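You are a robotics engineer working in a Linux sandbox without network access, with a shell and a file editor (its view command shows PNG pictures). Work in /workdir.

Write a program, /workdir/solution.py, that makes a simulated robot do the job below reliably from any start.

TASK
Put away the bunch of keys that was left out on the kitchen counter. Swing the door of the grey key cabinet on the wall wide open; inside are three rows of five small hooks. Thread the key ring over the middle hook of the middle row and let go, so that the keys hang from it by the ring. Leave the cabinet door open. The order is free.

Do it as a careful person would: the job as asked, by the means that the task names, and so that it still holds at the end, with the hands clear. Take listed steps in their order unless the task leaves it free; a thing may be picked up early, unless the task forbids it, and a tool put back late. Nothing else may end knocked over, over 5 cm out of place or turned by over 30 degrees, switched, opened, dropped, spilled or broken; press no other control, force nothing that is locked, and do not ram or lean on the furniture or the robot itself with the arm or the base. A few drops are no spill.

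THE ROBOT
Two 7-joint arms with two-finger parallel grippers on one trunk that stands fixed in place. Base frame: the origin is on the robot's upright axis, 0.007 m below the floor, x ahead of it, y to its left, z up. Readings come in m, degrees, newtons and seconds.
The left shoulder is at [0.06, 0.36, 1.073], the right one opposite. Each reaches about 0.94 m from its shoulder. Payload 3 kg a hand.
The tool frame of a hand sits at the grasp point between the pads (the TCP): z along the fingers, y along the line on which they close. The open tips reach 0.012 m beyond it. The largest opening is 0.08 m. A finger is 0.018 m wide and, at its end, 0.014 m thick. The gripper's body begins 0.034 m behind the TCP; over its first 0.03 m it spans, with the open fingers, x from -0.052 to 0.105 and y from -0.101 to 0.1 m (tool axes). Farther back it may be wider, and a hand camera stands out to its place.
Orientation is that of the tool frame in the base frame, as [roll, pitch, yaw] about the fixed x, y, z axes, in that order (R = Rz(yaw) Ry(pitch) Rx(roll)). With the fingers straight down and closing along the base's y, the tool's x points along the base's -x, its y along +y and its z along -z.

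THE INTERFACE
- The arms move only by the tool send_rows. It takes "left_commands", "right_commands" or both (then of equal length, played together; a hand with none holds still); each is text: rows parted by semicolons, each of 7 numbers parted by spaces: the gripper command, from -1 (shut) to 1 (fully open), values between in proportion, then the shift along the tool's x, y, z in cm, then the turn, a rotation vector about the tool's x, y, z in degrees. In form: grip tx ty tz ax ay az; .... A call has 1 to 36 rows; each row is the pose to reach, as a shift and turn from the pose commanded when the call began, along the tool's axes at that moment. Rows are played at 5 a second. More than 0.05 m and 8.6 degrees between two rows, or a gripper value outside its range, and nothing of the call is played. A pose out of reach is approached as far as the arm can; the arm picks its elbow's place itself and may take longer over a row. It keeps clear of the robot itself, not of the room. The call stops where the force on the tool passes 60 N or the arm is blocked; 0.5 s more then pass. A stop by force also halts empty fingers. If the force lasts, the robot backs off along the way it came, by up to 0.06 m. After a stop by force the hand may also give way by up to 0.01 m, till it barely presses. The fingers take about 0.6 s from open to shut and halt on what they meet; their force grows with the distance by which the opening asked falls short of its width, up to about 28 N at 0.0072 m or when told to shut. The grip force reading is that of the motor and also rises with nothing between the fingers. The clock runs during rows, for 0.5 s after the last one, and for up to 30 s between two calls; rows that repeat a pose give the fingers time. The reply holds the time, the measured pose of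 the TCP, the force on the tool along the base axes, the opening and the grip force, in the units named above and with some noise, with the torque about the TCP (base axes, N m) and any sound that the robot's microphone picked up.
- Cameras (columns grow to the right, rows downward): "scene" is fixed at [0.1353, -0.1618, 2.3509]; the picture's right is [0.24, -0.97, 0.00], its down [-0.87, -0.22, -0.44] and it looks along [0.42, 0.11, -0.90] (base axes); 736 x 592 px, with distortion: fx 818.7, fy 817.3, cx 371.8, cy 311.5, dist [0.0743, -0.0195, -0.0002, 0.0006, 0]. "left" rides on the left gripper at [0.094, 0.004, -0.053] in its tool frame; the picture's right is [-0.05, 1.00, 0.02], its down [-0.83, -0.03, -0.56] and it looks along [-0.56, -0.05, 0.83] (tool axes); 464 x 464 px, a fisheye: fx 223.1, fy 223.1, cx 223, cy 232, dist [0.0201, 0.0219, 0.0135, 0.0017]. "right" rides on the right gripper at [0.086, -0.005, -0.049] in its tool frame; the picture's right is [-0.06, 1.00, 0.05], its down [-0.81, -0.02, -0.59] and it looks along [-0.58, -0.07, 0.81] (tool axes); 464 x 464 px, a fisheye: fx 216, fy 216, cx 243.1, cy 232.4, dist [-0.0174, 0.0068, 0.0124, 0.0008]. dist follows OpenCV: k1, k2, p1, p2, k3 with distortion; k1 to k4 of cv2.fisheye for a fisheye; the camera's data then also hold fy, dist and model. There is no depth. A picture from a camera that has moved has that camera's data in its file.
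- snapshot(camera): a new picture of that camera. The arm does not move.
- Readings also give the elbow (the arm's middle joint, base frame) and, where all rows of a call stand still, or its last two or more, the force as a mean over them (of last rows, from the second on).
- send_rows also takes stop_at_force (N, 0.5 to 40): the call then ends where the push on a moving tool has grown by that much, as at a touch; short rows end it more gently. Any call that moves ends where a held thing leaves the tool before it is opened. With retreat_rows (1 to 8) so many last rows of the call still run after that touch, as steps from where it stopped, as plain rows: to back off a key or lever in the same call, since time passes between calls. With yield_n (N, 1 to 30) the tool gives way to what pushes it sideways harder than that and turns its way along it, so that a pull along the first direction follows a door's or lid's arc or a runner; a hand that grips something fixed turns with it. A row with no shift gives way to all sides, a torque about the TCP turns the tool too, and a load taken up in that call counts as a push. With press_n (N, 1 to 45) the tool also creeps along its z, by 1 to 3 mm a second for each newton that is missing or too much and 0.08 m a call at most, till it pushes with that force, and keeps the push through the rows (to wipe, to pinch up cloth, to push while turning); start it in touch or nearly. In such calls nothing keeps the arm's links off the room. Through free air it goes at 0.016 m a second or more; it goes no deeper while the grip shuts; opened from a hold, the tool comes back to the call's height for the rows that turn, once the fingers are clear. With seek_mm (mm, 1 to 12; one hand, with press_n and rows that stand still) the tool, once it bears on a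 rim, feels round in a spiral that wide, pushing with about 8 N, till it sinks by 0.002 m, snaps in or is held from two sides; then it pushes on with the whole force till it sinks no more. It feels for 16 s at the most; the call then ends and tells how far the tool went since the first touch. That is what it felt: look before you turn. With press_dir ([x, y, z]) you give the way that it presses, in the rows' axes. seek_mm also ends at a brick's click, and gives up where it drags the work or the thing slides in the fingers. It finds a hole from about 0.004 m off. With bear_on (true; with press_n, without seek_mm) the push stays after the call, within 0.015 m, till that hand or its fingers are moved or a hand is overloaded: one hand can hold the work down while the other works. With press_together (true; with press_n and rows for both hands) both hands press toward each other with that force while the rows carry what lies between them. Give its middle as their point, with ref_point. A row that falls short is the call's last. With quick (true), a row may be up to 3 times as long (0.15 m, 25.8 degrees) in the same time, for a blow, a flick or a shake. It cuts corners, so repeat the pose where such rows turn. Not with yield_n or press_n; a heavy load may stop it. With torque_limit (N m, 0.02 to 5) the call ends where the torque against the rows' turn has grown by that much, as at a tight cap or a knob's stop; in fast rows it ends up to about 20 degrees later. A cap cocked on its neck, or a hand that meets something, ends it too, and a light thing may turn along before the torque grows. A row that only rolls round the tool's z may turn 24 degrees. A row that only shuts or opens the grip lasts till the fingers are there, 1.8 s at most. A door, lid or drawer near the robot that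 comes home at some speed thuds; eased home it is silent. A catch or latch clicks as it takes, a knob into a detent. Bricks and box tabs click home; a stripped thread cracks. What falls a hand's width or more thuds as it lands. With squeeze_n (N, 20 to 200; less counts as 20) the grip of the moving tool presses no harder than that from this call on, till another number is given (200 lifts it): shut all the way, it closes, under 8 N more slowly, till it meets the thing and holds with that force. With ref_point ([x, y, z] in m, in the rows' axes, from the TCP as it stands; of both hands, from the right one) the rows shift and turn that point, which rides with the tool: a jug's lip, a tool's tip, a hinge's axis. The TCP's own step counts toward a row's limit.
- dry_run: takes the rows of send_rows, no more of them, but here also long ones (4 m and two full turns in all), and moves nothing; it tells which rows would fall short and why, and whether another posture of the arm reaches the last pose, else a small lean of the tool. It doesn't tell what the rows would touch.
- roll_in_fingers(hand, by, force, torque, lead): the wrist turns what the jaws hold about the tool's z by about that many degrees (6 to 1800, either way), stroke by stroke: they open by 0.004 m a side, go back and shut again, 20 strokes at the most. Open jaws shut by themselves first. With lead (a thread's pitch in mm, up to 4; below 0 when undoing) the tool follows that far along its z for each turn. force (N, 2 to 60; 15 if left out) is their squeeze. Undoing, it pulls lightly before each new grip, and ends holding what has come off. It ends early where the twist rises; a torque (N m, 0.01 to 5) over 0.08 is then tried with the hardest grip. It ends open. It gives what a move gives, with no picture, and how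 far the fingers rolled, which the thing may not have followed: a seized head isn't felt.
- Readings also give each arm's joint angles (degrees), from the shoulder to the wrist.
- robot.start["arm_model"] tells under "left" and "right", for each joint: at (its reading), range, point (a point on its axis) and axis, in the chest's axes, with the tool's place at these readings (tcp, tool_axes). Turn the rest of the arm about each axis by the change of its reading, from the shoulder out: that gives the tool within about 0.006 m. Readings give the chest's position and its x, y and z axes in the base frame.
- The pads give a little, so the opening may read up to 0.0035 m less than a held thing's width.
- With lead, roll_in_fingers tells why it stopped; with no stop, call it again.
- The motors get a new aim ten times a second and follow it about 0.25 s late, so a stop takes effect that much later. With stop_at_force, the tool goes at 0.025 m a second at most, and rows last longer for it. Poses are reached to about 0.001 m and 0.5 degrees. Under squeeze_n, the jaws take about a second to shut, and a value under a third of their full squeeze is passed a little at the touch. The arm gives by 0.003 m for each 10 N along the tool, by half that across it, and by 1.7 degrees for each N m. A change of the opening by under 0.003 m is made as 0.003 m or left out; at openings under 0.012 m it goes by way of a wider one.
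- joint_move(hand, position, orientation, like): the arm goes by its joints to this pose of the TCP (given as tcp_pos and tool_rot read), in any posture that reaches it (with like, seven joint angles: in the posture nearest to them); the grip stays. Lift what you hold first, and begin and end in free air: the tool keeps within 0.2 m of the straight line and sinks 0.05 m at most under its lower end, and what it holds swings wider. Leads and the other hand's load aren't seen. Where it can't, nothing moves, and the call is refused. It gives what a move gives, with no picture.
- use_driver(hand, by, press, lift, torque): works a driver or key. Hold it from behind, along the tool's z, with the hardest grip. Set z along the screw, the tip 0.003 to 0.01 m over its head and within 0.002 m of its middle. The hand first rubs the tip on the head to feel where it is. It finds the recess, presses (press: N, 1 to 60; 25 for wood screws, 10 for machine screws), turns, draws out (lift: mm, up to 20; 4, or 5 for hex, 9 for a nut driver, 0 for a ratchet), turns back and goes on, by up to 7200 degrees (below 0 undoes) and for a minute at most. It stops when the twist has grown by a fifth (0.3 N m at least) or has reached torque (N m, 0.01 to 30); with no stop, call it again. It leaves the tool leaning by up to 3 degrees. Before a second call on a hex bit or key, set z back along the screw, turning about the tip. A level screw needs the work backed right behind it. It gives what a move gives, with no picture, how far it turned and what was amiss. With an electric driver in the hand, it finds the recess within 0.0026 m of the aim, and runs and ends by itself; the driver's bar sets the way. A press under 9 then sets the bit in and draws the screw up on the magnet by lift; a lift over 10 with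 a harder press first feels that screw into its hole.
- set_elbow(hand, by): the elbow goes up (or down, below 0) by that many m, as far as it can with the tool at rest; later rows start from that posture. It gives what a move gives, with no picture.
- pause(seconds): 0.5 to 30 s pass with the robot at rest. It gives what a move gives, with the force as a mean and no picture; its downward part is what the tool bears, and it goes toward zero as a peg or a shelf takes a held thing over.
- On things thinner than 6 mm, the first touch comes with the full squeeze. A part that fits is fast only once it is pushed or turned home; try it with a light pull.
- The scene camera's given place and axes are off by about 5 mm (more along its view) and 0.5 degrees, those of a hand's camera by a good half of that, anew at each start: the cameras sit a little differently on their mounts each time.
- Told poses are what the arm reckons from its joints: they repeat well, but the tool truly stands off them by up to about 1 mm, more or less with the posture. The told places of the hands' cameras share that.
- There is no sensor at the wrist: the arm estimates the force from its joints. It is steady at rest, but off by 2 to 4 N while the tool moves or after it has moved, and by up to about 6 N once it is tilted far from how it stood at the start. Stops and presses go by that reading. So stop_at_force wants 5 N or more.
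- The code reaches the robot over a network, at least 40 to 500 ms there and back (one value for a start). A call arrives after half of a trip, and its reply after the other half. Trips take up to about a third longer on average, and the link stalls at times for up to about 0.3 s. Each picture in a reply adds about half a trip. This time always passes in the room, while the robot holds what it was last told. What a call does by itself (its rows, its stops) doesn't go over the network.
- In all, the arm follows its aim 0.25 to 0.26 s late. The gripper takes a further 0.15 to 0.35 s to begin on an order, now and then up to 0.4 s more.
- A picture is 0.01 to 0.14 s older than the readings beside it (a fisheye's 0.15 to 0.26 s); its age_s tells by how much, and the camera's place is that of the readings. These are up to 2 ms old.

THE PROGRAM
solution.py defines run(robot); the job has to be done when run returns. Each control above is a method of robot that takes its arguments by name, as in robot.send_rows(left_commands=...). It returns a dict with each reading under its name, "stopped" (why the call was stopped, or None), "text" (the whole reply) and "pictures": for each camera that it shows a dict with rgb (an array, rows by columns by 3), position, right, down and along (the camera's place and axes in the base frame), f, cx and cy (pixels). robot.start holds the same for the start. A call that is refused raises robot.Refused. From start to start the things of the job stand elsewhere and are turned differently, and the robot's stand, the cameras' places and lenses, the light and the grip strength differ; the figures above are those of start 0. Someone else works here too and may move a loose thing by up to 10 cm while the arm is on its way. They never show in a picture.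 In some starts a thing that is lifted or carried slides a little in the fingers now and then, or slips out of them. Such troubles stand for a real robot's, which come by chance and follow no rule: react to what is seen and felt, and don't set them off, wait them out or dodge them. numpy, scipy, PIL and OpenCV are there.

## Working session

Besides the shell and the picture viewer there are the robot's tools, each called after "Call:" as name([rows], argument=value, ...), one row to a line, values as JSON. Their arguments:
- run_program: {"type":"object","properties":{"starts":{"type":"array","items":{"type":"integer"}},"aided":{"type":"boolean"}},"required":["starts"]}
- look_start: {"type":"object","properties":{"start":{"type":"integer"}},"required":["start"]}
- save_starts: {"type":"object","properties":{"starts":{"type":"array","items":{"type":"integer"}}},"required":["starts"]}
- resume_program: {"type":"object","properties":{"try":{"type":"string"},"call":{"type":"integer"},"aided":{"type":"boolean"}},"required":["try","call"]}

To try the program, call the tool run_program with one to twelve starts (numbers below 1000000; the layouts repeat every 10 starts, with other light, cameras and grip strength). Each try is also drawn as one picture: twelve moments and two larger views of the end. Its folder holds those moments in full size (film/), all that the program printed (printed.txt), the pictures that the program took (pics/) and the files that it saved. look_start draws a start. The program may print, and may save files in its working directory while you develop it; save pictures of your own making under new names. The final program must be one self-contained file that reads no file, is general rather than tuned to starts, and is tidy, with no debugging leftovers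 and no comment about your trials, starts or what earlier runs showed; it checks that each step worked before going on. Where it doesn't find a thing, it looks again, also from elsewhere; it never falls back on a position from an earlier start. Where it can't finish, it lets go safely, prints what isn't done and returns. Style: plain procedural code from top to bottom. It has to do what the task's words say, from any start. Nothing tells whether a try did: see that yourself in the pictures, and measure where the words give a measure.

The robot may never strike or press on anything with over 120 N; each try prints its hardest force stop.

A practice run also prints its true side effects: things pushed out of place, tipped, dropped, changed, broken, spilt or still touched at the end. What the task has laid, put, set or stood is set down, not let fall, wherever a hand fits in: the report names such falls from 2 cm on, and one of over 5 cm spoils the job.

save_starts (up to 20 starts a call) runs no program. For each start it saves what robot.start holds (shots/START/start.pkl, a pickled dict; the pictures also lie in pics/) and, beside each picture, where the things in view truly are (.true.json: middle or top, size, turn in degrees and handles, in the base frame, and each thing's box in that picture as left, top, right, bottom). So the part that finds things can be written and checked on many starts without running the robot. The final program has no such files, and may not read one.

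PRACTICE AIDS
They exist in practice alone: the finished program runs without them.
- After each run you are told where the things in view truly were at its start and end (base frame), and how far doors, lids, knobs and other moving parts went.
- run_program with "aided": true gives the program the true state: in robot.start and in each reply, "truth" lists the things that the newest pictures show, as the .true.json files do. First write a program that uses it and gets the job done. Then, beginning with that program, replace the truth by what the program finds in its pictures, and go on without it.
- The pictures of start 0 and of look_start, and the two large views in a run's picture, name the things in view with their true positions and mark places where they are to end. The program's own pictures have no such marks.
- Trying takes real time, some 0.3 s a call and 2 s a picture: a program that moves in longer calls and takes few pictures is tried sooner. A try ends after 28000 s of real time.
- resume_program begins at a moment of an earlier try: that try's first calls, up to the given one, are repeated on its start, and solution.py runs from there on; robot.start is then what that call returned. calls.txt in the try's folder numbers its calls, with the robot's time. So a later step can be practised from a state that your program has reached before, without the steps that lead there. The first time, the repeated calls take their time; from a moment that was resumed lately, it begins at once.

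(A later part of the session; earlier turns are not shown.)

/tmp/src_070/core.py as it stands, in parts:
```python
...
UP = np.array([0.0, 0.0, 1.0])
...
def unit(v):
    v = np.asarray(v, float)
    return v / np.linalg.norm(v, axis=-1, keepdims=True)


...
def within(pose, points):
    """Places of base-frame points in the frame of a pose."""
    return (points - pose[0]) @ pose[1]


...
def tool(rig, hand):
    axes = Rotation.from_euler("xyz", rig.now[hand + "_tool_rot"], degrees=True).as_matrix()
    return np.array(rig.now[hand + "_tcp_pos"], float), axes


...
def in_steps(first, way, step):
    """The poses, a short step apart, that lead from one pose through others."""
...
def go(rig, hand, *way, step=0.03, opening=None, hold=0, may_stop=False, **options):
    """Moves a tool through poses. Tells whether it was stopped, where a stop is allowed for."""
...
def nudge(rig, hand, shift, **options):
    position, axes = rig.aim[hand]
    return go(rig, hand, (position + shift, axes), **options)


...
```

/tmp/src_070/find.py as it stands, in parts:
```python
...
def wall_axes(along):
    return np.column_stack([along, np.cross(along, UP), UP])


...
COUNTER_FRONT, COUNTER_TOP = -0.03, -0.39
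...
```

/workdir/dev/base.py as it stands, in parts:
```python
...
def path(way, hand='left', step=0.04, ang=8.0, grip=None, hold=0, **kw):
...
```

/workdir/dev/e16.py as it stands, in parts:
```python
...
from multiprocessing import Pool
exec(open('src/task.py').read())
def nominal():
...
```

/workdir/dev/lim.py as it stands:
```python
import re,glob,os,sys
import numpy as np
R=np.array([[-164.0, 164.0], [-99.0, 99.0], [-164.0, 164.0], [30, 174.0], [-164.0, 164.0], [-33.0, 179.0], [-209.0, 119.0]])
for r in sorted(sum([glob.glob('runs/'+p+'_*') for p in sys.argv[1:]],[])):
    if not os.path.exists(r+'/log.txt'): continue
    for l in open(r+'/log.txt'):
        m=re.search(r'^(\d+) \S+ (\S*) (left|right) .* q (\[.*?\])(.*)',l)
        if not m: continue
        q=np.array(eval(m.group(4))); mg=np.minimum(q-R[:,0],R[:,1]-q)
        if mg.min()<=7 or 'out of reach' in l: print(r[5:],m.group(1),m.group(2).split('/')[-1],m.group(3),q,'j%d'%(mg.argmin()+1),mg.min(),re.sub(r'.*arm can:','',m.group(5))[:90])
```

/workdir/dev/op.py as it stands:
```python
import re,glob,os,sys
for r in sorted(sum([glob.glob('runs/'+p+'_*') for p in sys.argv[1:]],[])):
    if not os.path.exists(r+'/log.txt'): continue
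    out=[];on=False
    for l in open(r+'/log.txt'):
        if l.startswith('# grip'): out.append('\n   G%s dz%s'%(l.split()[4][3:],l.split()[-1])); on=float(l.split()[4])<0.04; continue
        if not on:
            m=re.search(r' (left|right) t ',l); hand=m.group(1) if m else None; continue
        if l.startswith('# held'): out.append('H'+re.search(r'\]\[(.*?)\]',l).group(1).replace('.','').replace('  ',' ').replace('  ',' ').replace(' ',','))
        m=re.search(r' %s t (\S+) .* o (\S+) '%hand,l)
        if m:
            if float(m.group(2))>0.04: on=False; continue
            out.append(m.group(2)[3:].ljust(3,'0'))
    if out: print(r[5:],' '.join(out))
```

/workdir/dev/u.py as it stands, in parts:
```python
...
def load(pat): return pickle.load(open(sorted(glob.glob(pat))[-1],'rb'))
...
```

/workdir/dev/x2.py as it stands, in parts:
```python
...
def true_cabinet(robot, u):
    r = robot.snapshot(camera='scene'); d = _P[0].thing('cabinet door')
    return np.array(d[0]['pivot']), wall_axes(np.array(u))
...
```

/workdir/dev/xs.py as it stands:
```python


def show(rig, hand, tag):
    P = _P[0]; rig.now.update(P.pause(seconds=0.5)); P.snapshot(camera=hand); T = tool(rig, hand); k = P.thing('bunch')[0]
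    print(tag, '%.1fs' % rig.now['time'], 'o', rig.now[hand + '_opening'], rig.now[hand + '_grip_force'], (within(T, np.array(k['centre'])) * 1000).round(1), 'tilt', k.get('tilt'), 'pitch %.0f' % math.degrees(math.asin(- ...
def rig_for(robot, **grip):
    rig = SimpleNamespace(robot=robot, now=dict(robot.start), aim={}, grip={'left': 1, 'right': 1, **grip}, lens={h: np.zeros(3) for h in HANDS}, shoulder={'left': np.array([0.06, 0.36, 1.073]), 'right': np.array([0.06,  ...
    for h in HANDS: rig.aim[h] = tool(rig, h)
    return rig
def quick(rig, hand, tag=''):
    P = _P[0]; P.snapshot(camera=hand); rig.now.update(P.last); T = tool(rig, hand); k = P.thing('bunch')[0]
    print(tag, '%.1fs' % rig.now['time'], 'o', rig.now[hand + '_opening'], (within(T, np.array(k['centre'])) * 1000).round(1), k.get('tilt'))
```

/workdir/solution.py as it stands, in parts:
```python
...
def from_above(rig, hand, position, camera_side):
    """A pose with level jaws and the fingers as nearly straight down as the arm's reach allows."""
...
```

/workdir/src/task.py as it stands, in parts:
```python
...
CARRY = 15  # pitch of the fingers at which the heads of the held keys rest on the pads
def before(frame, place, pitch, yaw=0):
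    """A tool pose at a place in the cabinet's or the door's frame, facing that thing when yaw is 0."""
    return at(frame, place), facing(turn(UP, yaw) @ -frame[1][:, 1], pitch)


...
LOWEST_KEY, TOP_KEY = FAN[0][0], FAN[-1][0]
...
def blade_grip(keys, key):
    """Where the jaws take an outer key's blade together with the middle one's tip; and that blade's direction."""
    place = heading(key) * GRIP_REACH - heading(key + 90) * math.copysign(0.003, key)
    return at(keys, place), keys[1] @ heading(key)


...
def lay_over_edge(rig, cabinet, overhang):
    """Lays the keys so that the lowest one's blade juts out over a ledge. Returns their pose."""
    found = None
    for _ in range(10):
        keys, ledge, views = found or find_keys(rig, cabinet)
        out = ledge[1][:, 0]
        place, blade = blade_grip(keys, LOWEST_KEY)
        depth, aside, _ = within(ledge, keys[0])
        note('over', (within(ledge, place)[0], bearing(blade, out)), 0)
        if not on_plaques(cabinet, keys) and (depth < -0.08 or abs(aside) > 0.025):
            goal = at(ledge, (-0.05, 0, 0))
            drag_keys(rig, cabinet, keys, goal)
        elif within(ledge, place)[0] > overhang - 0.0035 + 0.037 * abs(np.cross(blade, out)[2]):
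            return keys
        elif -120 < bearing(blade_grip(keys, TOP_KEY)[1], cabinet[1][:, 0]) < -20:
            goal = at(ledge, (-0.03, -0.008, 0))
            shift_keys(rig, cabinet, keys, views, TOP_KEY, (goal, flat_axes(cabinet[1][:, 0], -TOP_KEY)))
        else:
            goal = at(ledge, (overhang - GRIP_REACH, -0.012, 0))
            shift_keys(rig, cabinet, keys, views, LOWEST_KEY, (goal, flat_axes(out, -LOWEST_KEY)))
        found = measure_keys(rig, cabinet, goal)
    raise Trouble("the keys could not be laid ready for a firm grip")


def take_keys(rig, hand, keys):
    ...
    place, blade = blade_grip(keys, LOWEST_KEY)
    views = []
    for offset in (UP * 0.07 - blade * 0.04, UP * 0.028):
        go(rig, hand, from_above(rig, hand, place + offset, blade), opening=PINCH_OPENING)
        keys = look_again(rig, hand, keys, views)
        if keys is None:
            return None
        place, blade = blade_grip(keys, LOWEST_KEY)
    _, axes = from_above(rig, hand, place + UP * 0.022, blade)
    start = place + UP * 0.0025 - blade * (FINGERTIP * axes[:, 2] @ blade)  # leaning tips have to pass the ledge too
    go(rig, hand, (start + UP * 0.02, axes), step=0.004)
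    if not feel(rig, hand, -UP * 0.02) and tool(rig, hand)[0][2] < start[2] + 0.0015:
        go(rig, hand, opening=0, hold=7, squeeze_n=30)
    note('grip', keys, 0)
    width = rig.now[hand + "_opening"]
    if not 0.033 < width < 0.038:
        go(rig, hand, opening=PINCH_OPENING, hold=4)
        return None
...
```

```bash
cd /workdir && python dev/op.py 071; python dev/lim.py 071; grep -h "^# held" runs/071_*/log.txt | awk '{print $3}' | tr '\n' ' '; echo; grep -h "raise_keys\|carry_clear" runs/071_start107/log.txt runs/071_start109/log.txt runs/071_start110/log.txt | cut -c1-220
```

```text
071_start107 
   G355 dz2.7 355 355 138 H175,0,-26 
   G355 dz3.5 355 355 355 H180,-0,-31 352 H-177,1,-30 352 352 352 352 352 352 352 H-177,1,-28 352 352 352
071_start109 
   G355 dz2.3 355 355 352 352 352 352 H-178,1,-31 352 H-177,1,-29 352 352 352 352 352 352 352 H-178,1,-29 352 352 352
071_start110 
   G353 dz2.0 353 353 353 353 353 353 H-179,0,-32 353 H-178,0,-30 353 350 350 350 350 350 350 H-178,1,-29 350 350 350
071_start120 
   G357 dz2.3 357 357 357 357 357 357 H-178,1,-31 357 H-179,1,-30 357 357 357 357 357 357 357 H-179,1,-29 357 357 357
071_start217 
   G353 dz1.8 353 353 353 H-179,0,-29 351 H-178,0,-30 351 351 351 351 351 351 351 H-178,1,-29 351 350 350
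071_start218 
   G353 dz2.6 353 353 353 H-177,2,-29 353 H-177,1,-30 353 353 353 353 353 353 353 H-178,1,-28 353 350 350
071_start219 
   G356 dz3.2 356 356 356 356 356 356 H180,2,-32 356 H-179,2,-28 350 350 343 343 343 343 343 H-170,3,-30 343 343 343
071_start62 
   G358 dz3.0 365 355 355 H174,1,-27 355 355 355 
   G358 dz2.5 358 358 355 H-180,3,-30 355 H-178,1,-30 352 352 352 352 352 352 352 H-179,1,-29 352 352 352
071_start107 147 push_wide_open left [-105   25  157  114  -71   32   66] j3 7.0   
0.27 0.62 0.74 0.60 0.45 0.66 0.60 0.44 0.54 0.53 0.52 0.64 0.52 0.64 0.67 0.53 0.57 0.70 0.53 0.49 0.63 0.64 0.60 0.64 0.73 0.58 
75 send_rows fetch_keys/raise_keys left t 157.5 p [0.7458, 0.0705, 0.9851] F [-0.5, 1.9, -0.3] o 0.0355 26.2 q [20, 41, 4, 71, -4, 68, 81]  
76 send_rows fetch_keys/raise_keys left t 162.1 p [0.7702, 0.0949, 1.0451] F [0.0, 4.0, -0.7] o 0.0138 0.1 q [-26, 40, 50, 110, -14, -10, -22] stopped in row 18 (left hand): the held thing left the tool; the commanded po
79 snap 15 fetch_keys/raise_keys/sits_well
138 send_rows fetch_keys/raise_keys left t 282.4 p [0.7462, 0.0739, 0.9854] F [0.2, 1.4, 0.5] o 0.0355 26.1 q [26, 41, -5, 71, 4, 68, 74]  
139 send_rows fetch_keys/raise_keys left t 288.0 p [0.7693, 0.0956, 1.0755] F [-0.2, 3.4, -0.8] o 0.0355 25.9 q [-38, 57, 69, 111, -13, -19, -44]  
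141 snap 27 fetch_keys/raise_keys/sits_well
142 send_rows fetch_keys/raise_keys left t 293.6 p [0.6174, 0.1559, 1.4152] F [0.7, 3.4, 0.4] o 0.0352 25.8 q [-94, 37, 126, 120, -8, 10, -22]  
144 snap 28 fetch_keys/raise_keys/sits_well
69 send_rows fetch_keys/raise_keys right t 117.5 p [0.8032, 0.086, 0.9847] F [0.3, 1.5, -1.2] o 0.0352 24.3 q [40, 62, -21, 42, 20, 56, -1]  
70 send_rows fetch_keys/raise_keys right t 120.5 p [0.8051, 0.0894, 1.0762] F [2.2, -0.4, -1.2] o 0.0352 23.7 q [24, 48, 18, 76, 31, -13, -42]  
72 snap 13 fetch_keys/raise_keys/sits_well
73 send_rows fetch_keys/raise_keys right t 124.1 p [0.6549, 0.1006, 1.2253] F [2.6, -1.2, -2.2] o 0.0352 24.2 q [24, 20, 26, 103, 44, -24, -45]  
75 snap 14 fetch_keys/raise_keys/sits_well
76 joint_move fetch_keys/carry_clear right t 129.9 p [0.3759, -0.0341, 1.4666] F [2.2, 2.1, -1.0] o 0.0352 24.1 q [64, -44, -14, 131, -45, 21, 37]  
77 send_rows fetch_keys/carry_clear right t 133.7 p [0.3068, -0.4901, 1.4264] F [-0.8, -0.3, -1.4] o 0.0352 24.2 q [10, -76, -4, 146, -66, 65, 59]  
69 send_rows fetch_keys/raise_keys right t 143.7 p [0.7292, 0.1687, 0.9858] F [-0.8, 1.1, -2.9] o 0.0353 28.7 q [46, 60, -16, 45, 16, 59, -4]  
70 send_rows fetch_keys/raise_keys right t 146.3 p [0.7407, 0.1799, 1.0754] F [3.2, 2.0, -2.0] o 0.0353 28.9 q [42, 47, 0, 78, 25, -14, -22]  
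72 snap 13 fetch_keys/raise_keys/sits_well
73 send_rows fetch_keys/raise_keys right t 150.8 p [0.6449, 0.1264, 1.2242] F [4.3, 2.7, -0.5] o 0.0353 28.9 q [41, 19, 4, 105, 25, -21, -22]  
75 snap 14 fetch_keys/raise_keys/sits_well
76 joint_move fetch_keys/carry_clear right t 156.4 p [0.3719, -0.0205, 1.4652] F [5.1, 3.1, -2.6] o 0.0353 29.1 q [45, -42, 1, 133, -10, 14, 11]  
77 send_rows fetch_keys/carry_clear right t 160.7 p [0.3198, -0.4778, 1.4257] F [-1.0, 0.6, -1.8] o 0.035 28.1 q [-26, -75, 6, 150, -34, 39, 39]  
```

```bash
cd /workdir && grep -A14 "^76 send" runs/071_start107/log.txt | cut -c1-420; python - <<'E'
import pickle,glob
for f in sorted(glob.glob('runs/071_start107/snap01[4-6]*')):
    d=pickle.load(open(f,'rb')); t=d['truth']; t=t['things'] if isinstance(t,dict) else t
    print(f.split('/')[-1], d['read']['time'], [(x['name'][:8],x['centre'],x.get('tilt'),x.get('now')) for x in t if 'bunch' in x['name'] or 'plaque' in x['name'] or 'cabinet door' in x['name']])
print(pickle.load(open('runs/071_start107/start.pkl','rb'))['arm_model']['left']['range'])
E
cat > dev/x4.py <<'E'
def run(robot):
    rig = rig_for(robot, left=-1); hand = 'left'
    cabinet = true_cabinet(robot, [-0.6942, -0.7197, 0]); cabinet = cabinet[0], wall_axes(unit(cabinet[1][:, 0]))
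    spot = np.array([COUNTER_FRONT - 0.075, within(cabinet, rig.aim[hand][0])[1], COUNTER_TOP])
    way = [before(cabinet, *p) for p in ((spot + UP * 0.075, 60, 15), (spot + UP * 0.16, CARRY, 0))]
    steps = in_steps(rig.aim[hand], way, 0.03); print(len(steps))
    for a, b in ((0, 8), (8, 11), (11, 13), (13, 15), (15, 17), (17, 19), (19, 30)):
        if not steps[a:b]: break
        stop = go(rig, hand, *steps[a:b], step=1, may_stop=True)
        T = tool(rig, hand)
        print(b, within(cabinet, T[0]), 'pitch %.0f' % math.degrees(math.asin(-T[1][2, 2])), np.round(rig.now['left_joint angles']), rig.now['left_wrist_force'], stop)
        quick(rig, hand)
        if stop: break
E
dev/mk dev/xs.py dev/x2.py dev/x4.py
```

```text
76 send_rows fetch_keys/raise_keys left t 162.1 p [0.7702, 0.0949, 1.0451] F [0.0, 4.0, -0.7] o 0.0138 0.1 q [-26, 40, 50, 110, -14, -10, -22] stopped in row 18 (left hand): the held thing left the tool; the commanded pose is now the measured one 
79 snap 15 fetch_keys/raise_keys/sits_well
# held 0.27 [-33.5,-0.7,3.2][175.   0. -26.] o 0.0000 err [-114.7,18.1,-61.4]
80 send_rows fetch_keys left t 168.3 p [0.7698, 0.0949, 1.0851] F [-0.6, 3.1, -1.2] o 0.0467 0.0 q [-29, 37, 54, 109, -14, -6, -20]  
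81 send_rows fetch_keys left t 170.6 p [0.5882, 0.1683, 1.1545] F [1.4, 2.7, 1.0] o 0.0467 0.1 q [-99, 30, 120, 136, -19, 24, -14]  
82 joint_move fetch_keys left t 175.1 p [0.6025, 0.183, 1.1549] F [2.3, 1.1, 0.3] o 0.0467 0.0 q [7, 1, 12, 104, 0, 74, -26]  
83 send_rows fetch_keys/lay_over_edge/find_keys/glide left t 176.3 p [0.6026, 0.1828, 1.1546] F [2.4, 1.4, 0.6] o 0.0467 0.0 q [7, 2, 12, 104, -1, 75, -26]  
85 snap 16 fetch_keys/lay_over_edge/find_keys
# keys 0.37 [-7.0,3.7,7.0] 1
86 send_rows fetch_keys/lay_over_edge/find_keys/measure_keys/glide left t 182.1 p [0.7473, 0.0587, 1.0207] F [0.9, 2.1, 1.8] o 0.0467 0.1 q [15, 42, 13, 65, -9, 74, -27]  
88 snap 17 fetch_keys/lay_over_edge/find_keys/measure_keys
89 send_rows fetch_keys/lay_over_edge/find_keys/measure_keys/glide left t 186.8 p [0.7471, 0.0591, 1.0204] F [1.5, 0.9, 1.5] o 0.0467 0.0 q [21, 41, 4, 65, -2, 73, 30]  
91 snap 18 fetch_keys/lay_over_edge/find_keys/measure_keys
# keys 0.70 [0.1,-0.5,-1.3] 1
# plaque 0.79 [-2.7,-0.5,0.3] 0
snap014_look_again.pkl 144.5 [('key cabi', [0.645, -0.072, 1.305], None, 50.5), ('bunch of', [0.738, 0.064, 0.943], 0, None), ('blank pi', [0.766, 0.08, 0.935], 0, None), ('blank pi', [0.765, 0.077, 0.927], 0, None), ('blank pi', [0.765, 0.078, 0.919], 0, None)]
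snap015_sits_well.pkl 165.8 [('key cabi', [0.645, -0.072, 1.305], None, 50.5), ('bunch of', [0.768, 0.07, 0.943], 0, None), ('blank pi', [0.767, 0.08, 0.935], 0, None), ('blank pi', [0.766, 0.077, 0.927], 0, None), ('blank pi', [0.765, 0.078, 0.919], 0, None)]
snap016_find_keys.pkl 177.7 [('key cabi', [0.645, -0.072, 1.305], None, 50.5), ('bunch of', [0.768, 0.07, 0.943], 0, None), ('blank pi', [0.767, 0.08, 0.935], 0, None), ('blank pi', [0.766, 0.077, 0.927], 0, None), ('blank pi', [0.765, 0.078, 0.919], 0, None)]
[[-164.0, 164.0], [-99.0, 99.0], [-164.0, 164.0], [6.0, 174.0], [-164.0, 164.0], [-33.0, 179.0], [-209.0, 119.0]]
1071 solution.py
```

Call:
resume_program(try="runs/071_start107", call=75, aided=true)

```text
start 107: the program ran to its end; ended at 170 s after 10 calls; force stops 0; side effects: none; picture: runs/072_start107/film.png
truly, at the start (base frame, m): key cabinet door middle [0.695, -0.189, 1.305], turned to 0.0 degrees (shut 0.0, open 105.0); bunch of keys middle [0.767, 0.076, 0.943], turned 134.0 degrees
truly, at the end (base frame, m): key cabinet door middle [0.645, -0.072, 1.305], turned to 50.5 degrees (shut 0.0, open 105.0); bunch of keys middle [0.785, 0.07, 0.943], turned -179.0 degrees; middle third key hook top [0.73, -0.222, 1.314], turned -134.0 degrees; blank pine plaque middle [0.768, 0.08, 0.935], turned -38.0 degrees; blank pine plaque middle [0.765, 0.077, 0.927], turned -37.0 degrees; blank pine plaque middle [0.765, 0.078, 0.919], turned 143.0 degrees; microwave stop button middle [0.933, 0.109, 0.965], slid to -0.0 (shut 0.0, open 0.002); microwave time dial middle [0.943, 0.088, 1.072], turned to -0.0 degrees (shut 0.0, open 330.0); microwave door middle [0.785, 0.277, 1.066], turned to 0.0 degrees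 (shut 0.0, open 100.0); microwave start button middle [0.965, 0.079, 0.965], slid to -0.0 (shut 0.0, open 0.002); microwave turntable middle [0.917, 0.4, 0.964], turned to 0.0 degrees (shut 0.0, open 90.0); teaspoon middle [0.457, 0.37, 0.922], turned 169.0 degrees
truly, parts that move: key cabinet door turns from 0 (shut) to 105 (open) degrees: 0 at the start, 0 to 50.5 on the way, 50.5 at the end; microwave door turns from 0 (shut) to 100 (open) degrees: 0 at the start, 0 to 0 on the way, 0 at the end; microwave time dial turns from 0 (shut) to 330 (open) degrees: -0 at the start, -0 to -0 on the way, -0 at the end; microwave stop button slides from 0 (shut) to 2 (open) mm: -0 at the start, -0 to -0 on the way, -0 at the end; coffee machine switch turns from -7 (shut) to 7 (open) degrees: -7 at the start, -7 to -7 on the way, -7 at the end; microwave start button slides from 0 (shut) to 2 (open) mm: -0 at the start, -0 to -0 on the way, -0 at the end; microwave turntable turns from 0 (shut) to 90 (open) degrees: 0 at the start, 0 to 0 on the way, 0 at the end; right counter cupboard door turns from 0 (shut) to 94 (open) degrees: 0 at the start, 0 to 0 on the way, 0 at the end
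20
8 [-0.0918  0.1362 -0.3166] pitch 70 [ 13.  32.  11.  92. -14.  38.  36.] [1.5, 1.1, 0.9] False
 160.6s o 0.0355 [-26.1   3.1   2.7] 19
11 [-0.0999  0.1361 -0.3154] pitch 64 [  6.  31.  16.  97. -15.  28.  15.] [0.5, 2.4, 1.1] False
 162.7s o 0.0355 [-25.    2.7   2.5] 26
13 [-0.1049  0.1357 -0.3144] pitch 60 [  0.  32.  22.  99. -14.  22.  -1.] [-0.1, 3.0, -1.2] False
 164.4s o 0.0355 [-24.9   2.9   3.5] 30
15 [-0.1046  0.1369 -0.2901] pitch 47 [ -9.  32.  32. 106. -10.   6. -10.] [0.0, 2.1, -1.1] True
 169.0s o 0.0 [29.  -9.4 71.5] 0
cpu 0
```

```bash
cd /workdir && cat > dev/x4.py <<'E'
def run(robot):
    rig = rig_for(robot, left=-1); hand = 'left'
    for k in range(5):
        stop = nudge(rig, hand, UP * 0.02, step=0.008, may_stop=True)
        print(tool(rig, hand)[0], stop); quick(rig, hand)
        if stop: break
E
dev/mk dev/xs.py dev/x2.py dev/x4.py
```

```text
1064 solution.py
```

Call:
resume_program(try="runs/071_start107", call=75, aided=true)

```text
start 107: the program ran to its end; ended at 166 s after 7 calls; force stops 0; side effects: house keys on the floor; picture: runs/073_start107/film.png
truly, at the start (base frame, m): key cabinet door middle [0.695, -0.189, 1.305], turned to 0.0 degrees (shut 0.0, open 105.0); bunch of keys middle [0.767, 0.076, 0.943], turned 134.0 degrees
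truly, at the end (base frame, m): key cabinet door middle [0.645, -0.072, 1.305], turned to 50.5 degrees (shut 0.0, open 105.0); bunch of keys middle [0.672, -0.286, 0.009], turned 175.0 degrees; middle third key hook top [0.73, -0.222, 1.314], turned -134.0 degrees; blank pine plaque middle [0.768, 0.085, 0.935], turned -40.0 degrees; blank pine plaque middle [0.765, 0.077, 0.927], turned -37.0 degrees; blank pine plaque middle [0.765, 0.078, 0.919], turned 143.0 degrees; microwave time dial middle [0.943, 0.088, 1.072], turned to -0.0 degrees (shut 0.0, open 330.0); microwave stop button middle [0.933, 0.109, 0.965], slid to -0.0 (shut 0.0, open 0.002); microwave door middle [0.785, 0.277, 1.066], turned to 0.0 degrees (shut 0.0, open 100.0); microwave start button middle [0.965, 0.079, 0.965], slid to -0.0 (shut 0.0, open 0.002); microwave turntable middle [0.917, 0.4, 0.964], turned to 0.0 degrees (shut 0.0, open 90.0)
truly, parts that move: key cabinet door turns from 0 (shut) to 105 (open) degrees: 0 at the start, 0 to 50.5 on the way, 50.5 at the end; microwave stop button slides from 0 (shut) to 2 (open) mm: -0 at the start, -0 to -0 on the way, -0 at the end; microwave time dial turns from 0 (shut) to 330 (open) degrees: -0 at the start, -0 to -0 on the way, -0 at the end; microwave start button slides from 0 (shut) to 2 (open) mm: -0 at the start, -0 to -0 on the way, -0 at the end; microwave door turns from 0 (shut) to 100 (open) degrees: 0 at the start, 0 to 0 on the way, 0 at the end; microwave turntable turns from 0 (shut) to 90 (open) degrees: 0 at the start, 0 to 0 on the way, 0 at the end
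[0.7459 0.0695 1.0045] False
 159.0s o 0.0355 [-26.3   2.8   2.6] 0
[0.7459 0.07   1.0251] False
 161.0s o 0.0355 [-25.9   2.6   2.2] 0
[0.746  0.0698 1.0448] True
 165.6s o 0.0 [ 345.  -132.3 1033.6] 0
cpu 0
```

```bash
cd /workdir && python - <<'E'
import glob,re,os,numpy as np
rows=[]
for r in sorted(glob.glob('runs/0[5-7]*')):
    if not os.path.exists(r+'/log.txt'): continue
    ks=[]
    for l in open(r+'/log.txt'):
        m=re.search(r' (left|right) t ',l)
        if m: hand=m.group(1)
        if l.startswith('# keys') and '[' in l: ks.append(eval(l.split()[3]))
        if l.startswith('# grip') and len(ks)>=3:
            dz=float(l.split()[-1]); rows.append((r[5:],hand,ks[-3],ks[-2],ks[-1],dz))
for x in rows: print(x[0],x[1],x[2],x[3],x[4],x[5],'true dz %.1f'%(x[5]+x[4][2]))
for h in ('left','right'):
    a=np.array([[x[2][2],x[3][2],x[4][2]] for x in rows if x[1]==h]); print(h,a.mean(0),a.std(0))
E
sed -n 60,140p src/see.py
```

```text
051_start62 left [-0.9, -0.7, 0.2] [-0.9, -0.9, 0.2] [-1.0, -0.9, 0.5] 2.8 true dz 3.3
053_start62 left [0.4, -1.0, -0.5] [-0.2, -1.1, 0.1] [-0.3, -1.4, 0.7] 2.5 true dz 3.2
053_start65 left [-0.7, 0.9, -1.1] [-0.7, 0.9, -1.3] [-0.5, 1.0, -1.3] 2.9 true dz 1.6
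053_start66 left [-0.2, -0.8, -1.1] [-0.5, -0.6, -0.7] [-0.6, -0.5, -0.5] 2.9 true dz 2.4
054_start66 left [-0.2, -0.8, -1.2] [-0.7, -0.7, -0.0] [-0.7, -0.7, -0.2] 1.8 true dz 1.6
055_start71 left [-0.0, -0.6, -0.8] [-0.1, -0.7, -0.6] [-0.2, -0.7, -0.4] 1.9 true dz 1.5
055_start71 left [-0.7, -0.9, -0.5] [-1.0, -0.9, -0.7] [-1.0, -1.2, -0.2] 3.0 true dz 2.8
055_start72 left [0.2, -0.4, -0.6] [-0.9, -0.5, 0.0] [-1.0, -0.5, 0.4] 2.8 true dz 3.2
055_start72 left [0.2, 0.0, -0.5] [-0.5, -0.1, 0.1] [-0.4, -0.1, -0.0] 3.0 true dz 3.0
055_start75 left [-0.7, -0.6, -0.3] [-1.1, -0.7, 0.2] [-1.3, -0.5, 0.5] 2.7 true dz 3.2
055_start75 left [-0.3, -0.6, -0.4] [-0.4, -0.8, -0.1] [-0.5, -0.5, -0.2] 2.7 true dz 2.5
055_start77 left [0.1, -0.4, -1.3] [-0.4, -0.6, -0.1] [-0.5, -0.7, -0.0] 2.7 true dz 2.7
055_start77 left [-0.0, -0.2, -0.9] [-0.3, 0.2, -0.7] [-0.2, 0.2, -0.7] 2.6 true dz 1.9
055_start78 left [-0.2, -0.6, -0.9] [0.4, 0.1, -1.0] [0.3, -0.1, -0.3] 2.5 true dz 2.2
055_start78 left [0.0, -0.6, -0.4] [0.6, 0.5, -0.9] [0.5, 0.1, -0.2] 2.2 true dz 2.0
056_start70 right [-0.0, -0.8, -1.1] [0.2, -0.9, -1.4] [0.2, -0.9, -1.3] 2.3 true dz 1.0
056_start73 left [-0.1, 0.8, 0.2] [-0.3, 0.8, 0.4] [-0.4, 0.5, 0.9] 2.3 true dz 3.2
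056_start73 left [0.1, 0.4, 0.6] [0.3, 0.2, 0.3] [0.3, 0.1, 0.4] 3.2 true dz 3.6
056_start74 right [-0.3, -1.0, -1.1] [-0.1, -2.4, -1.4] [-0.1, -2.6, -1.3] 2.3 true dz 1.0
056_start74 right [0.8, -0.5, -1.4] [1.4, -1.9, -2.1] [1.3, -1.8, -1.8] 2.2 true dz 0.4
056_start76 left [-0.1, 0.2, -0.3] [-0.1, 0.5, -0.5] [-0.0, 0.3, -0.3] 2.4 true dz 2.1
056_start76 left [0.3, -0.8, -0.1] [0.5, -0.5, -0.4] [0.6, -0.3, -0.5] 1.6 true dz 1.1
057_start81 left [-0.2, -1.2, -1.9] [-0.4, -1.4, -1.5] [-0.6, -1.3, -1.2] 2.5 true dz 1.3
057_start81 left [-0.5, -1.1, -1.4] [-0.6, -1.5, -1.0] [-0.6, -1.3, -1.2] 2.8 true dz 1.6
057_start84 right [-0.4, -0.2, -1.4] [-0.6, 0.8, -0.8] [-0.7, 0.8, -0.5] 2.1 true dz 1.6
057_start84 right [0.3, -1.1, -1.4] [0.2, -0.7, -0.4] [-0.2, -1.0, 0.4] 2.8 true dz 3.2
061_start100 right [-0.5, -0.6, -0.8] [-0.8, -0.8, -1.1] [-0.6, -0.6, -1.2] 2.2 true dz 1.0
061_start104 right [0.5, -0.6, -0.8] [1.0, -0.0, 0.2] [0.9, -0.2, 0.5] 2.6 true dz 3.1
061_start109 right [-0.6, 0.1, -1.0] [-0.7, 0.3, -1.2] [-0.7, 0.5, -1.2] 6.5 true dz 5.3
064_start100 right [0.1, 0.3, -0.8] [0.2, 0.4, -1.1] [0.2, 0.4, -1.0] 2.6 true dz 1.6
064_start104 right [-0.5, -0.4, -0.7] [0.3, 0.2, -0.3] [0.1, 0.0, 0.3] 2.8 true dz 3.1
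064_start107 left [-0.7, -1.6, -0.7] [-0.1, -1.3, -0.9] [-0.3, -1.2, -0.8] 2.8 true dz 2.0
064_start109 right [-1.0, -0.2, -0.7] [-0.7, 0.1, -1.3] [-0.6, 0.3, -1.5] 3.2 true dz 1.7
064_start119 right [-0.7, -0.0, 0.1] [-0.3, 0.0, -0.4] [-0.4, -0.0, -0.2] 2.8 true dz 2.6
064_start37 left [-0.7, -0.6, -1.4] [-1.2, -0.5, -1.4] [-1.3, -0.6, -1.0] 2.7 true dz 1.7
065_start109 right [-0.8, -0.5, -1.0] [-0.8, 0.1, -1.3] [-0.6, 0.2, -1.4] 2.1 true dz 0.7
065_start109 right [-0.5, -0.6, -1.0] [-0.6, -0.1, -1.3] [-0.7, -0.0, -1.0] 2.3 true dz 1.3
065_start109 right [-0.6, -0.7, -1.5] [-1.2, -0.1, -0.9] [-1.4, -0.1, -0.6] 2.2 true dz 1.6
065_start110 right [-0.9, -0.7, -1.5] [-2.4, 0.6, -0.4] [-2.5, 0.8, -0.6] 2.4 true dz 1.8
065_start110 right [-0.7, -1.0, -1.5] [-2.2, -0.1, -0.4] [-2.3, 0.2, -0.6] 2.9 true dz 2.3
065_start110 right [-0.9, -1.2, -2.1] [-2.8, 0.2, -0.2] [-2.7, 0.7, -0.6] 1.9 true dz 1.3
065_start110 right [-0.8, -1.0, -1.5] [-2.8, 0.1, -0.1] [-2.9, 0.0, -0.2] 2.4 true dz 2.2
065_start120 right [-0.5, 0.6, -0.7] [-0.4, -0.4, -1.2] [-0.7, -0.3, -1.1] 2.5 true dz 1.4
065_start129 right [-0.5, -0.1, -0.2] [-1.4, -0.6, 0.2] [-1.4, -0.4, 0.0] 2.5 true dz 2.5
065_start139 right [0.0, -0.4, -1.0] [0.4, 0.1, -1.1] [0.2, 0.1, -0.8] 1.8 true dz 1.0
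065_start149 right [-0.2, -1.0, -1.6] [0.2, -0.7, -0.4] [0.2, -0.5, -0.6] 2.3 true dz 1.7
070_start204 right [0.0, -0.2, -0.1] [0.5, -0.5, -0.8] [0.6, -0.6, -0.6] 2.9 true dz 2.3
070_start211 left [-0.7, -0.1, -0.6] [-0.2, -0.5, -0.7] [-0.4, -0.6, 0.1] 2.2 true dz 2.3
070_start214 right [0.0, 0.3, -0.9] [0.1, 0.2, -0.6] [-0.1, -0.2, -0.5] 2.2 true dz 1.7
070_start217 left [0.4, -0.2, -0.3] [0.4, 0.0, 0.4] [0.2, 0.2, 0.4] 2.7 true dz 3.1
070_start218 left [0.0, -1.9, -1.1] [-0.2, -2.6, -0.3] [-0.2, -2.6, -0.3] 2.4 true dz 2.1
070_start219 right [-0.5, -1.2, -0.5] [-0.1, 0.2, 1.9] [0.0, 0.2, 1.9] 2.8 true dz 4.7
071_start107 left [-1.3, -1.1, 0.1] [-0.5, -1.2, -0.3] [-0.6, -1.1, -0.4] 2.7 true dz 2.3
071_start107 left [-0.9, -1.6, -0.5] [-0.1, -1.5, -0.7] [-0.4, -1.4, -0.7] 3.5 true dz 2.8
071_start109 right [-0.4, -0.8, -1.1] [-0.5, -0.2, -1.1] [-0.3, 0.2, -1.5] 2.3 true dz 0.8
071_start110 right [-0.7, -1.0, -1.3] [-2.3, 0.2, -0.3] [-2.4, 0.4, -0.4] 2.0 true dz 1.6
071_start120 right [-0.6, 0.0, -0.9] [-0.5, -1.0, -1.4] [-0.8, -1.1, -1.0] 2.3 true dz 1.3
071_start217 left [0.3, -0.6, 0.2] [0.5, 0.0, -0.3] [0.3, -0.1, 0.3] 1.8 true dz 2.1
071_start218 left [0.2, -2.2, -0.9] [-0.1, -2.6, -0.6] [0.2, -2.9, -0.1] 2.6 true dz 2.5
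071_start219 right [-1.1, -1.1, -0.1] [-0.2, 0.3, 1.9] [-0.5, 0.2, 2.3] 3.2 true dz 5.5
071_start62 left [-0.6, -0.4, 0.2] [-0.6, -0.4, -0.1] [-0.9, -0.5, 0.7] 3.0 true dz 3.7
071_start62 left [-0.2, -0.2, -0.2] [-0.4, -0.4, 0.3] [-0.6, -0.5, 0.6] 2.5 true dz 3.1
left [-0.575   -0.4     -0.15625] [0.56347138 0.52678269 0.58359741]
right [-0.98666667 -0.62666667 -0.53666667] [0.49310806 0.85787852 0.90313651]
        pieces.append(np.stack([marks[:-1], marks[1:]], axis=1))
    return np.concatenate(pieces)


def circle(centre, radius, normal_axis, spacing):
    angles = np.linspace(0, 2 * math.pi, 1 + math.ceil(2 * math.pi * radius / spacing))
    rim = np.insert(np.c_[np.cos(angles), np.sin(angles)], normal_axis, 0, axis=1)
    return strokes(centre + radius * rim, spacing)


def agreement(view, field, outlines):
    """For each of several outlines, how well its strokes lie along edges of the picture."""
    ends = pixels(view, outlines)
    x, y = np.moveaxis(ends[:, :, 1] - ends[:, :, 0], -1, 0)
    found = sample(field, ends.mean(axis=2))
    return np.mean((found[..., 0] * (y * y - x * x) - found[..., 1] * 2 * x * y) / (x * x + y * y + 1e-6), axis=1)


def fit(views, outlines_for, spread, blurs=(3, 2, 2, 1, 1, 0, 0, 0, 0, 0), count=300):
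    """Searches the changes, of about the given spread, that lay an outline onto the edges seen.

    outlines_for turns rows of changes into outlines in the base frame. Returns the best
    change and its agreement with the picture that bears it out least.
    """
    random = np.random.default_rng(0)
    best = random.normal(size=(count, len(spread)))
    for sigma in blurs:
        fields = [blurred(view.edges, sigma) * (1 + sigma / 2) for view in views]
        for _ in range(3):
            a, b, c = best[random.integers(len(best), size=(3, count))]
            tried = np.vstack([best, a + (b - c) * random.uniform(0.2, 0.9, (count, 1))])
            outlines = outlines_for(tried * spread)
            scores = np.array([agreement(*pair, outlines) for pair in zip(views, fields)])
            order = np.argsort(0.003 * np.sum(tried ** 2, axis=1) - scores.mean(axis=0))
            best = tried[order[:count // 6]]
    return best[0] * spread, scores[:, order[0]].min()


def moved(pose, changes):
    """Poses that differ from one by shifts and rotation vectors along its own axes."""
    turns = Rotation.from_rotvec(changes[..., 3:6], degrees=True).as_matrix()
    return at(pose, changes[..., :3]), pose[1] @ turns


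def placed(poses, outline):
    """An outline at each of several poses."""
    return poses[0][:, None, None] + np.einsum("pij,sej->psei", poses[1], outline, optimize=True)


def fit_upright(views, pose, outline, shift, twist, **options):
    """The pose, shifted and turned about the vertical, at which an outline fits best; and its score."""
    spread = np.r_[np.ones(3) * shift, 0, 0, twist]
    change, score = fit(views, lambda changes: placed(moved(pose, changes), outline), spread, **options)
    return moved(pose, change), score
```

```bash
cd /workdir && cat dev/ql; for r in 071_start107 071_start217 064_start37; do echo $r; grep "raise_keys \|turn_ring_up \|carry_clear\|push_wide\|hang_keys" runs/$r/log.txt | grep -v snap | sed -E 's/^([0-9]+) (\S+) (\S+) (\S+) t (\S+) .* q (\[[^]]*\])(.*)/\1 \3 \5 \6 \7/' | cut -c1-200; done
```

```text
#!/bin/bash
# compact joint log: dev/ql RUN regex
grep -E "$2" /workdir/runs/$1/log.txt | grep -v " snap " | sed -E 's/ send_rows//; s/ p \[[^]]*\] F \[[^]]*\]//; s/[a-z_]+\///g; s/(left|right) hand out of reach, approached as far as the arm can: row [0-9]+//; s/\(1 is at the shoulder\)//; s/, /,/g' | cut -c1-${3:-170}
071_start107
75 fetch_keys/raise_keys 157.5 [20, 41, 4, 71, -4, 68, 81]   
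76 fetch_keys/raise_keys 162.1 [-26, 40, 50, 110, -14, -10, -22]  stopped in row 18 (left hand): the held thing left the tool; the commanded pose is now the measured one 
138 fetch_keys/raise_keys 282.4 [26, 41, -5, 71, 4, 68, 74]   
139 fetch_keys/raise_keys 288.0 [-38, 57, 69, 111, -13, -19, -44]   
142 fetch_keys/raise_keys 293.6 [-94, 37, 126, 120, -8, 10, -22]   
145 push_wide_open 301.4 [-83, -6, 133, 95, -29, 7, 35]   
146 push_wide_open 309.2 [-71, 22, 110, 109, -21, 5, 1]   
147 push_wide_open 312.1 [-105, 25, 157, 114, -71, 32, 66]   
150 hang_keys/locate_hooks 315.9 [-70, 10, 115, 106, -41, 4, 31]   
153 hang_keys/locate_hooks 320.8 [2, 26, 47, 77, -40, 10, 21]   
156 hang_keys/locate_hooks 324.2 [16, 25, 30, 81, -50, 2, 38]   
159 hang_keys 329.9 [13, 33, 36, 76, -45, 10, 27]   
162 hang_keys 335.9 [17, 41, 35, 65, -44, 13, 23]   
163 hang_keys/feel 338.8 [17, 40, 34, 66, -45, 12, 24]  stopped in row 10 (left hand): the force on the tool changed by as much as was asked; the commanded pose now lies on the row's line, as far alon
164 hang_keys/feel 340.8 [18, 40, 35, 66, -45, 13, 24]  stopped in row 6 (left hand): the force on the tool changed by as much as was asked; the commanded pose now lies on the row's line, as far along
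165 hang_keys 343.3 [18, 40, 34, 66, -45, 13, 24]   
166 hang_keys 346.0 [13, 31, 33, 80, -45, 7, 29]   
167 hang_keys 347.5 [-1, 21, 50, 88, -30, 20, 16]   
170 hang_keys 351.9 [-8, -18, 51, 117, 35, 16, -23]   
071_start217
93 fetch_keys/raise_keys 204.7 [25, 44, -2, 65, 1, 71, 76]   
94 fetch_keys/raise_keys 210.5 [-34, 57, 65, 107, -18, -19, -37]   
97 fetch_keys/raise_keys 216.7 [-92, 38, 124, 119, -17, 11, -15]   
100 push_wide_open 224.9 [-86, -7, 135, 94, -30, 7, 36]   
101 push_wide_open 233.0 [-72, 20, 111, 109, -20, 4, 1]   
102 push_wide_open 235.2 [-103, 24, 156, 113, -74, 33, 68]   
105 hang_keys/locate_hooks 240.2 [-68, 11, 113, 105, -42, 6, 33]   
108 hang_keys/locate_hooks 244.9 [3, 27, 46, 76, -40, 10, 22]   
111 hang_keys/locate_hooks 249.0 [17, 25, 29, 80, -52, 3, 41]   
114 hang_keys 255.4 [11, 34, 39, 76, -48, 11, 28]   
117 hang_keys 261.9 [16, 42, 37, 64, -48, 15, 25]   
118 hang_keys/feel 264.9 [16, 41, 36, 66, -48, 13, 26]  stopped in row 10 (left hand): the force on the tool changed by as much as was asked; the commanded pose now lies on the row's line, as far alon
119 hang_keys/feel 266.9 [16, 41, 37, 66, -48, 14, 26]  stopped in row 5 (left hand): the force on the tool changed by as much as was asked; the commanded pose now lies on the row's line, as far along
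120 hang_keys 269.5 [16, 41, 37, 66, -48, 14, 26]   
121 hang_keys 272.5 [12, 31, 35, 80, -49, 8, 32]   
122 hang_keys 274.9 [-3, 22, 52, 87, -33, 20, 18]   
125 hang_keys 280.5 [-10, -19, 53, 116, 35, 17, -22]   
064_start37
75 fetch_keys/turn_ring_up 133.0 [26, 42, -4, 72, 3, 66, 74]   
76 fetch_keys/turn_ring_up 138.3 [-34, 52, 62, 113, -22, -24, -30]   
79 fetch_keys/carry_clear 143.0 [-90, 40, 122, 119, -23, 11, -10]   
80 push_wide_open 147.4 [-84, -8, 134, 94, -29, 7, 36]   
81 push_wide_open 154.9 [-71, 21, 110, 109, -21, 4, 1]   
82 push_wide_open 156.7 [-102, 25, 155, 114, -74, 33, 68]   
85 hang_keys/locate_hooks 159.4 [-69, 11, 113, 105, -43, 4, 34]   
88 hang_keys/locate_hooks 163.3 [2, 27, 47, 77, -41, 10, 22]   
91 hang_keys/locate_hooks 165.8 [16, 25, 31, 81, -52, 3, 40]   
94 hang_keys 170.8 [11, 34, 38, 76, -49, 11, 30]   
97 hang_keys 175.6 [16, 41, 37, 66, -49, 13, 27]   
98 hang_keys/feel 177.9 [16, 41, 36, 67, -49, 12, 28]  stopped in row 8 (left hand): the force on the tool changed by as much as was asked; the commanded pose now lies on the row's line, as far along 
99 hang_keys/feel 179.5 [16, 41, 37, 67, -49, 12, 28]  stopped in row 5 (left hand): the force on the tool changed by as much as was asked; the commanded pose now lies on the row's line, as far along 
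100 hang_keys 181.7 [16, 41, 37, 67, -49, 13, 27]   
101 hang_keys 184.1 [11, 31, 36, 81, -49, 7, 33]   
102 hang_keys 185.2 [-3, 22, 52, 87, -34, 21, 19]   
105 hang_keys 188.6 [-9, -19, 52, 117, 36, 16, -23]   
```

```bash
cd /workdir && python - <<'E'
p='src/task.py'; s=open(p).read()
old='''    place, blade = blade_grip(keys, LOWEST_KEY)
    views = []
    for offset in'''
new='''    place, blade = blade_grip(keys, LOWEST_KEY)
    earlier_height, views = place[2], []
    for offset in'''
assert old in s; s=s.replace(old,new)
old='''    _, axes = from_above(rig, hand, place + UP * 0.022, blade)
'''
assert old in s; s=s.replace(old,'''    place[2] = (place[2] + earlier_height) / 2
'''+old)
open(p,'w').write(s)
E
dev/mk final; awk 'length>120' solution.py; python -m pyflakes solution.py 2>&1 | head
```

```text
939 solution.py
python3.13: No module named pyflakes
```

Call:
run_program(starts=[220,221,222,223,224,225,226,227,228,229])

```text
start 220: the simulator could not run this start; take another

start 221: the simulator could not run this start; take another

start 222: the simulator could not run this start; take another

start 223: the simulator could not run this start; take another

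start 224: the simulator could not run this start; take another

start 225: the simulator could not run this start; take another

start 226: the simulator could not run this start; take another

start 227: the simulator could not run this start; take another

start 228: the simulator could not run this start; take another

start 229: the simulator could not run this start; take another
```

```bash
cd /workdir; python -c "import solution; print('imports', solution.run)"; df -h /workdir /tmp | cat; du -sh runs shots v pics; ls runs | tail -4; rm -rf __pycache__
```

```text
imports <function run at 0x7fbf5c339300>
Filesystem      Size  Used Avail Use% Mounted on
/dev/vda        252G  5.6G   76G   7% /
/dev/vda        252G  5.6G   76G   7% /
4.1G	runs
74M	shots
28M	v
4.0K	pics
071_start219
071_start62
072_start107
073_start107
```

Call:
run_program(starts=[230,231])

```text
start 230: the program ran to its end; ended at 330 s after 174 calls; force stops 0; side effects: none; picture: runs/075_start230/film.png
truly, at the start (base frame, m): key cabinet door middle [0.709, -0.146, 1.307], turned to 18.2 degrees (shut 0.0, open 105.0); bunch of keys middle [0.748, 0.167, 0.945], turned 134.0 degrees
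truly, at the end (base frame, m): key cabinet door middle [0.756, 0.048, 1.307], turned to 101.7 degrees (shut 0.0, open 105.0); bunch of keys middle [0.773, -0.219, 1.284], turned 95.0 degrees; middle third key hook top [0.772, -0.218, 1.316], turned -136.0 degrees
truly, parts that move: key cabinet door turns from 0 (shut) to 105 (open) degrees: 18.2 at the start, 18.2 to 101.7 on the way, 101.7 at the end; microwave door turns from 0 (shut) to 100 (open) degrees: 0 at the start, 0 to 0 on the way, 0 at the end; microwave time dial turns from 0 (shut) to 330 (open) degrees: -0 at the start, -0 to -0 on the way, -0 at the end; microwave stop button slides from 0 (shut) to 2 (open) mm: -0 at the start, -0 to -0 on the way, -0 at the end; microwave start button slides from 0 (shut) to 2 (open) mm: -0 at the start, -0 to -0 on the way, -0 at the end; coffee machine switch turns from -7 (shut) to 7 (open) degrees: -7 at the start, -7 to -7 on the way, -7 at the end; microwave turntable turns from 0 (shut) to 90 (open) degrees: 0 at the start, 0 to 0 on the way, 0 at the end; right counter cupboard door turns from 0 (shut) to 94 (open) degrees: 0 at the start, 0 to 0 on the way, 0 at the end

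start 231: the program ran to its end; ended at 193 s after 109 calls; force stops 0; side effects: none; picture: runs/075_start231/film.png
truly, at the start (base frame, m): key cabinet door middle [0.707, -0.155, 1.297], turned to 0.0 degrees (shut 0.0, open 105.0); bunch of keys middle [0.669, 0.251, 0.935], turned 150.0 degrees
truly, at the end (base frame, m): key cabinet door middle [0.722, 0.078, 1.297], turned to 101.9 degrees (shut 0.0, open 105.0); bunch of keys middle [0.74, -0.189, 1.276], turned -161.0 degrees; middle third key hook top [0.742, -0.188, 1.306], turned -136.0 degrees
truly, parts that move: key cabinet door turns from 0 (shut) to 105 (open) degrees: 0 at the start, 0 to 101.9 on the way, 101.9 at the end; microwave door turns from 0 (shut) to 100 (open) degrees: 0 at the start, 0 to 0 on the way, 0 at the end; microwave time dial turns from 0 (shut) to 330 (open) degrees: -0 at the start, -0 to -0 on the way, -0 at the end; microwave stop button slides from 0 (shut) to 2 (open) mm: -0 at the start, -0 to -0 on the way, -0 at the end; coffee machine switch turns from -7 (shut) to 7 (open) degrees: -7 at the start, -7 to -7 on the way, -7 at the end; microwave start button slides from 0 (shut) to 2 (open) mm: -0 at the start, -0 to -0 on the way, -0 at the end; microwave turntable turns from 0 (shut) to 90 (open) degrees: 0 at the start, 0 to 0 on the way, 0 at the end; right counter cupboard door turns from 0 (shut) to 94 (open) degrees: 0 at the start, 0 to 0 on the way, 0 at the end
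```

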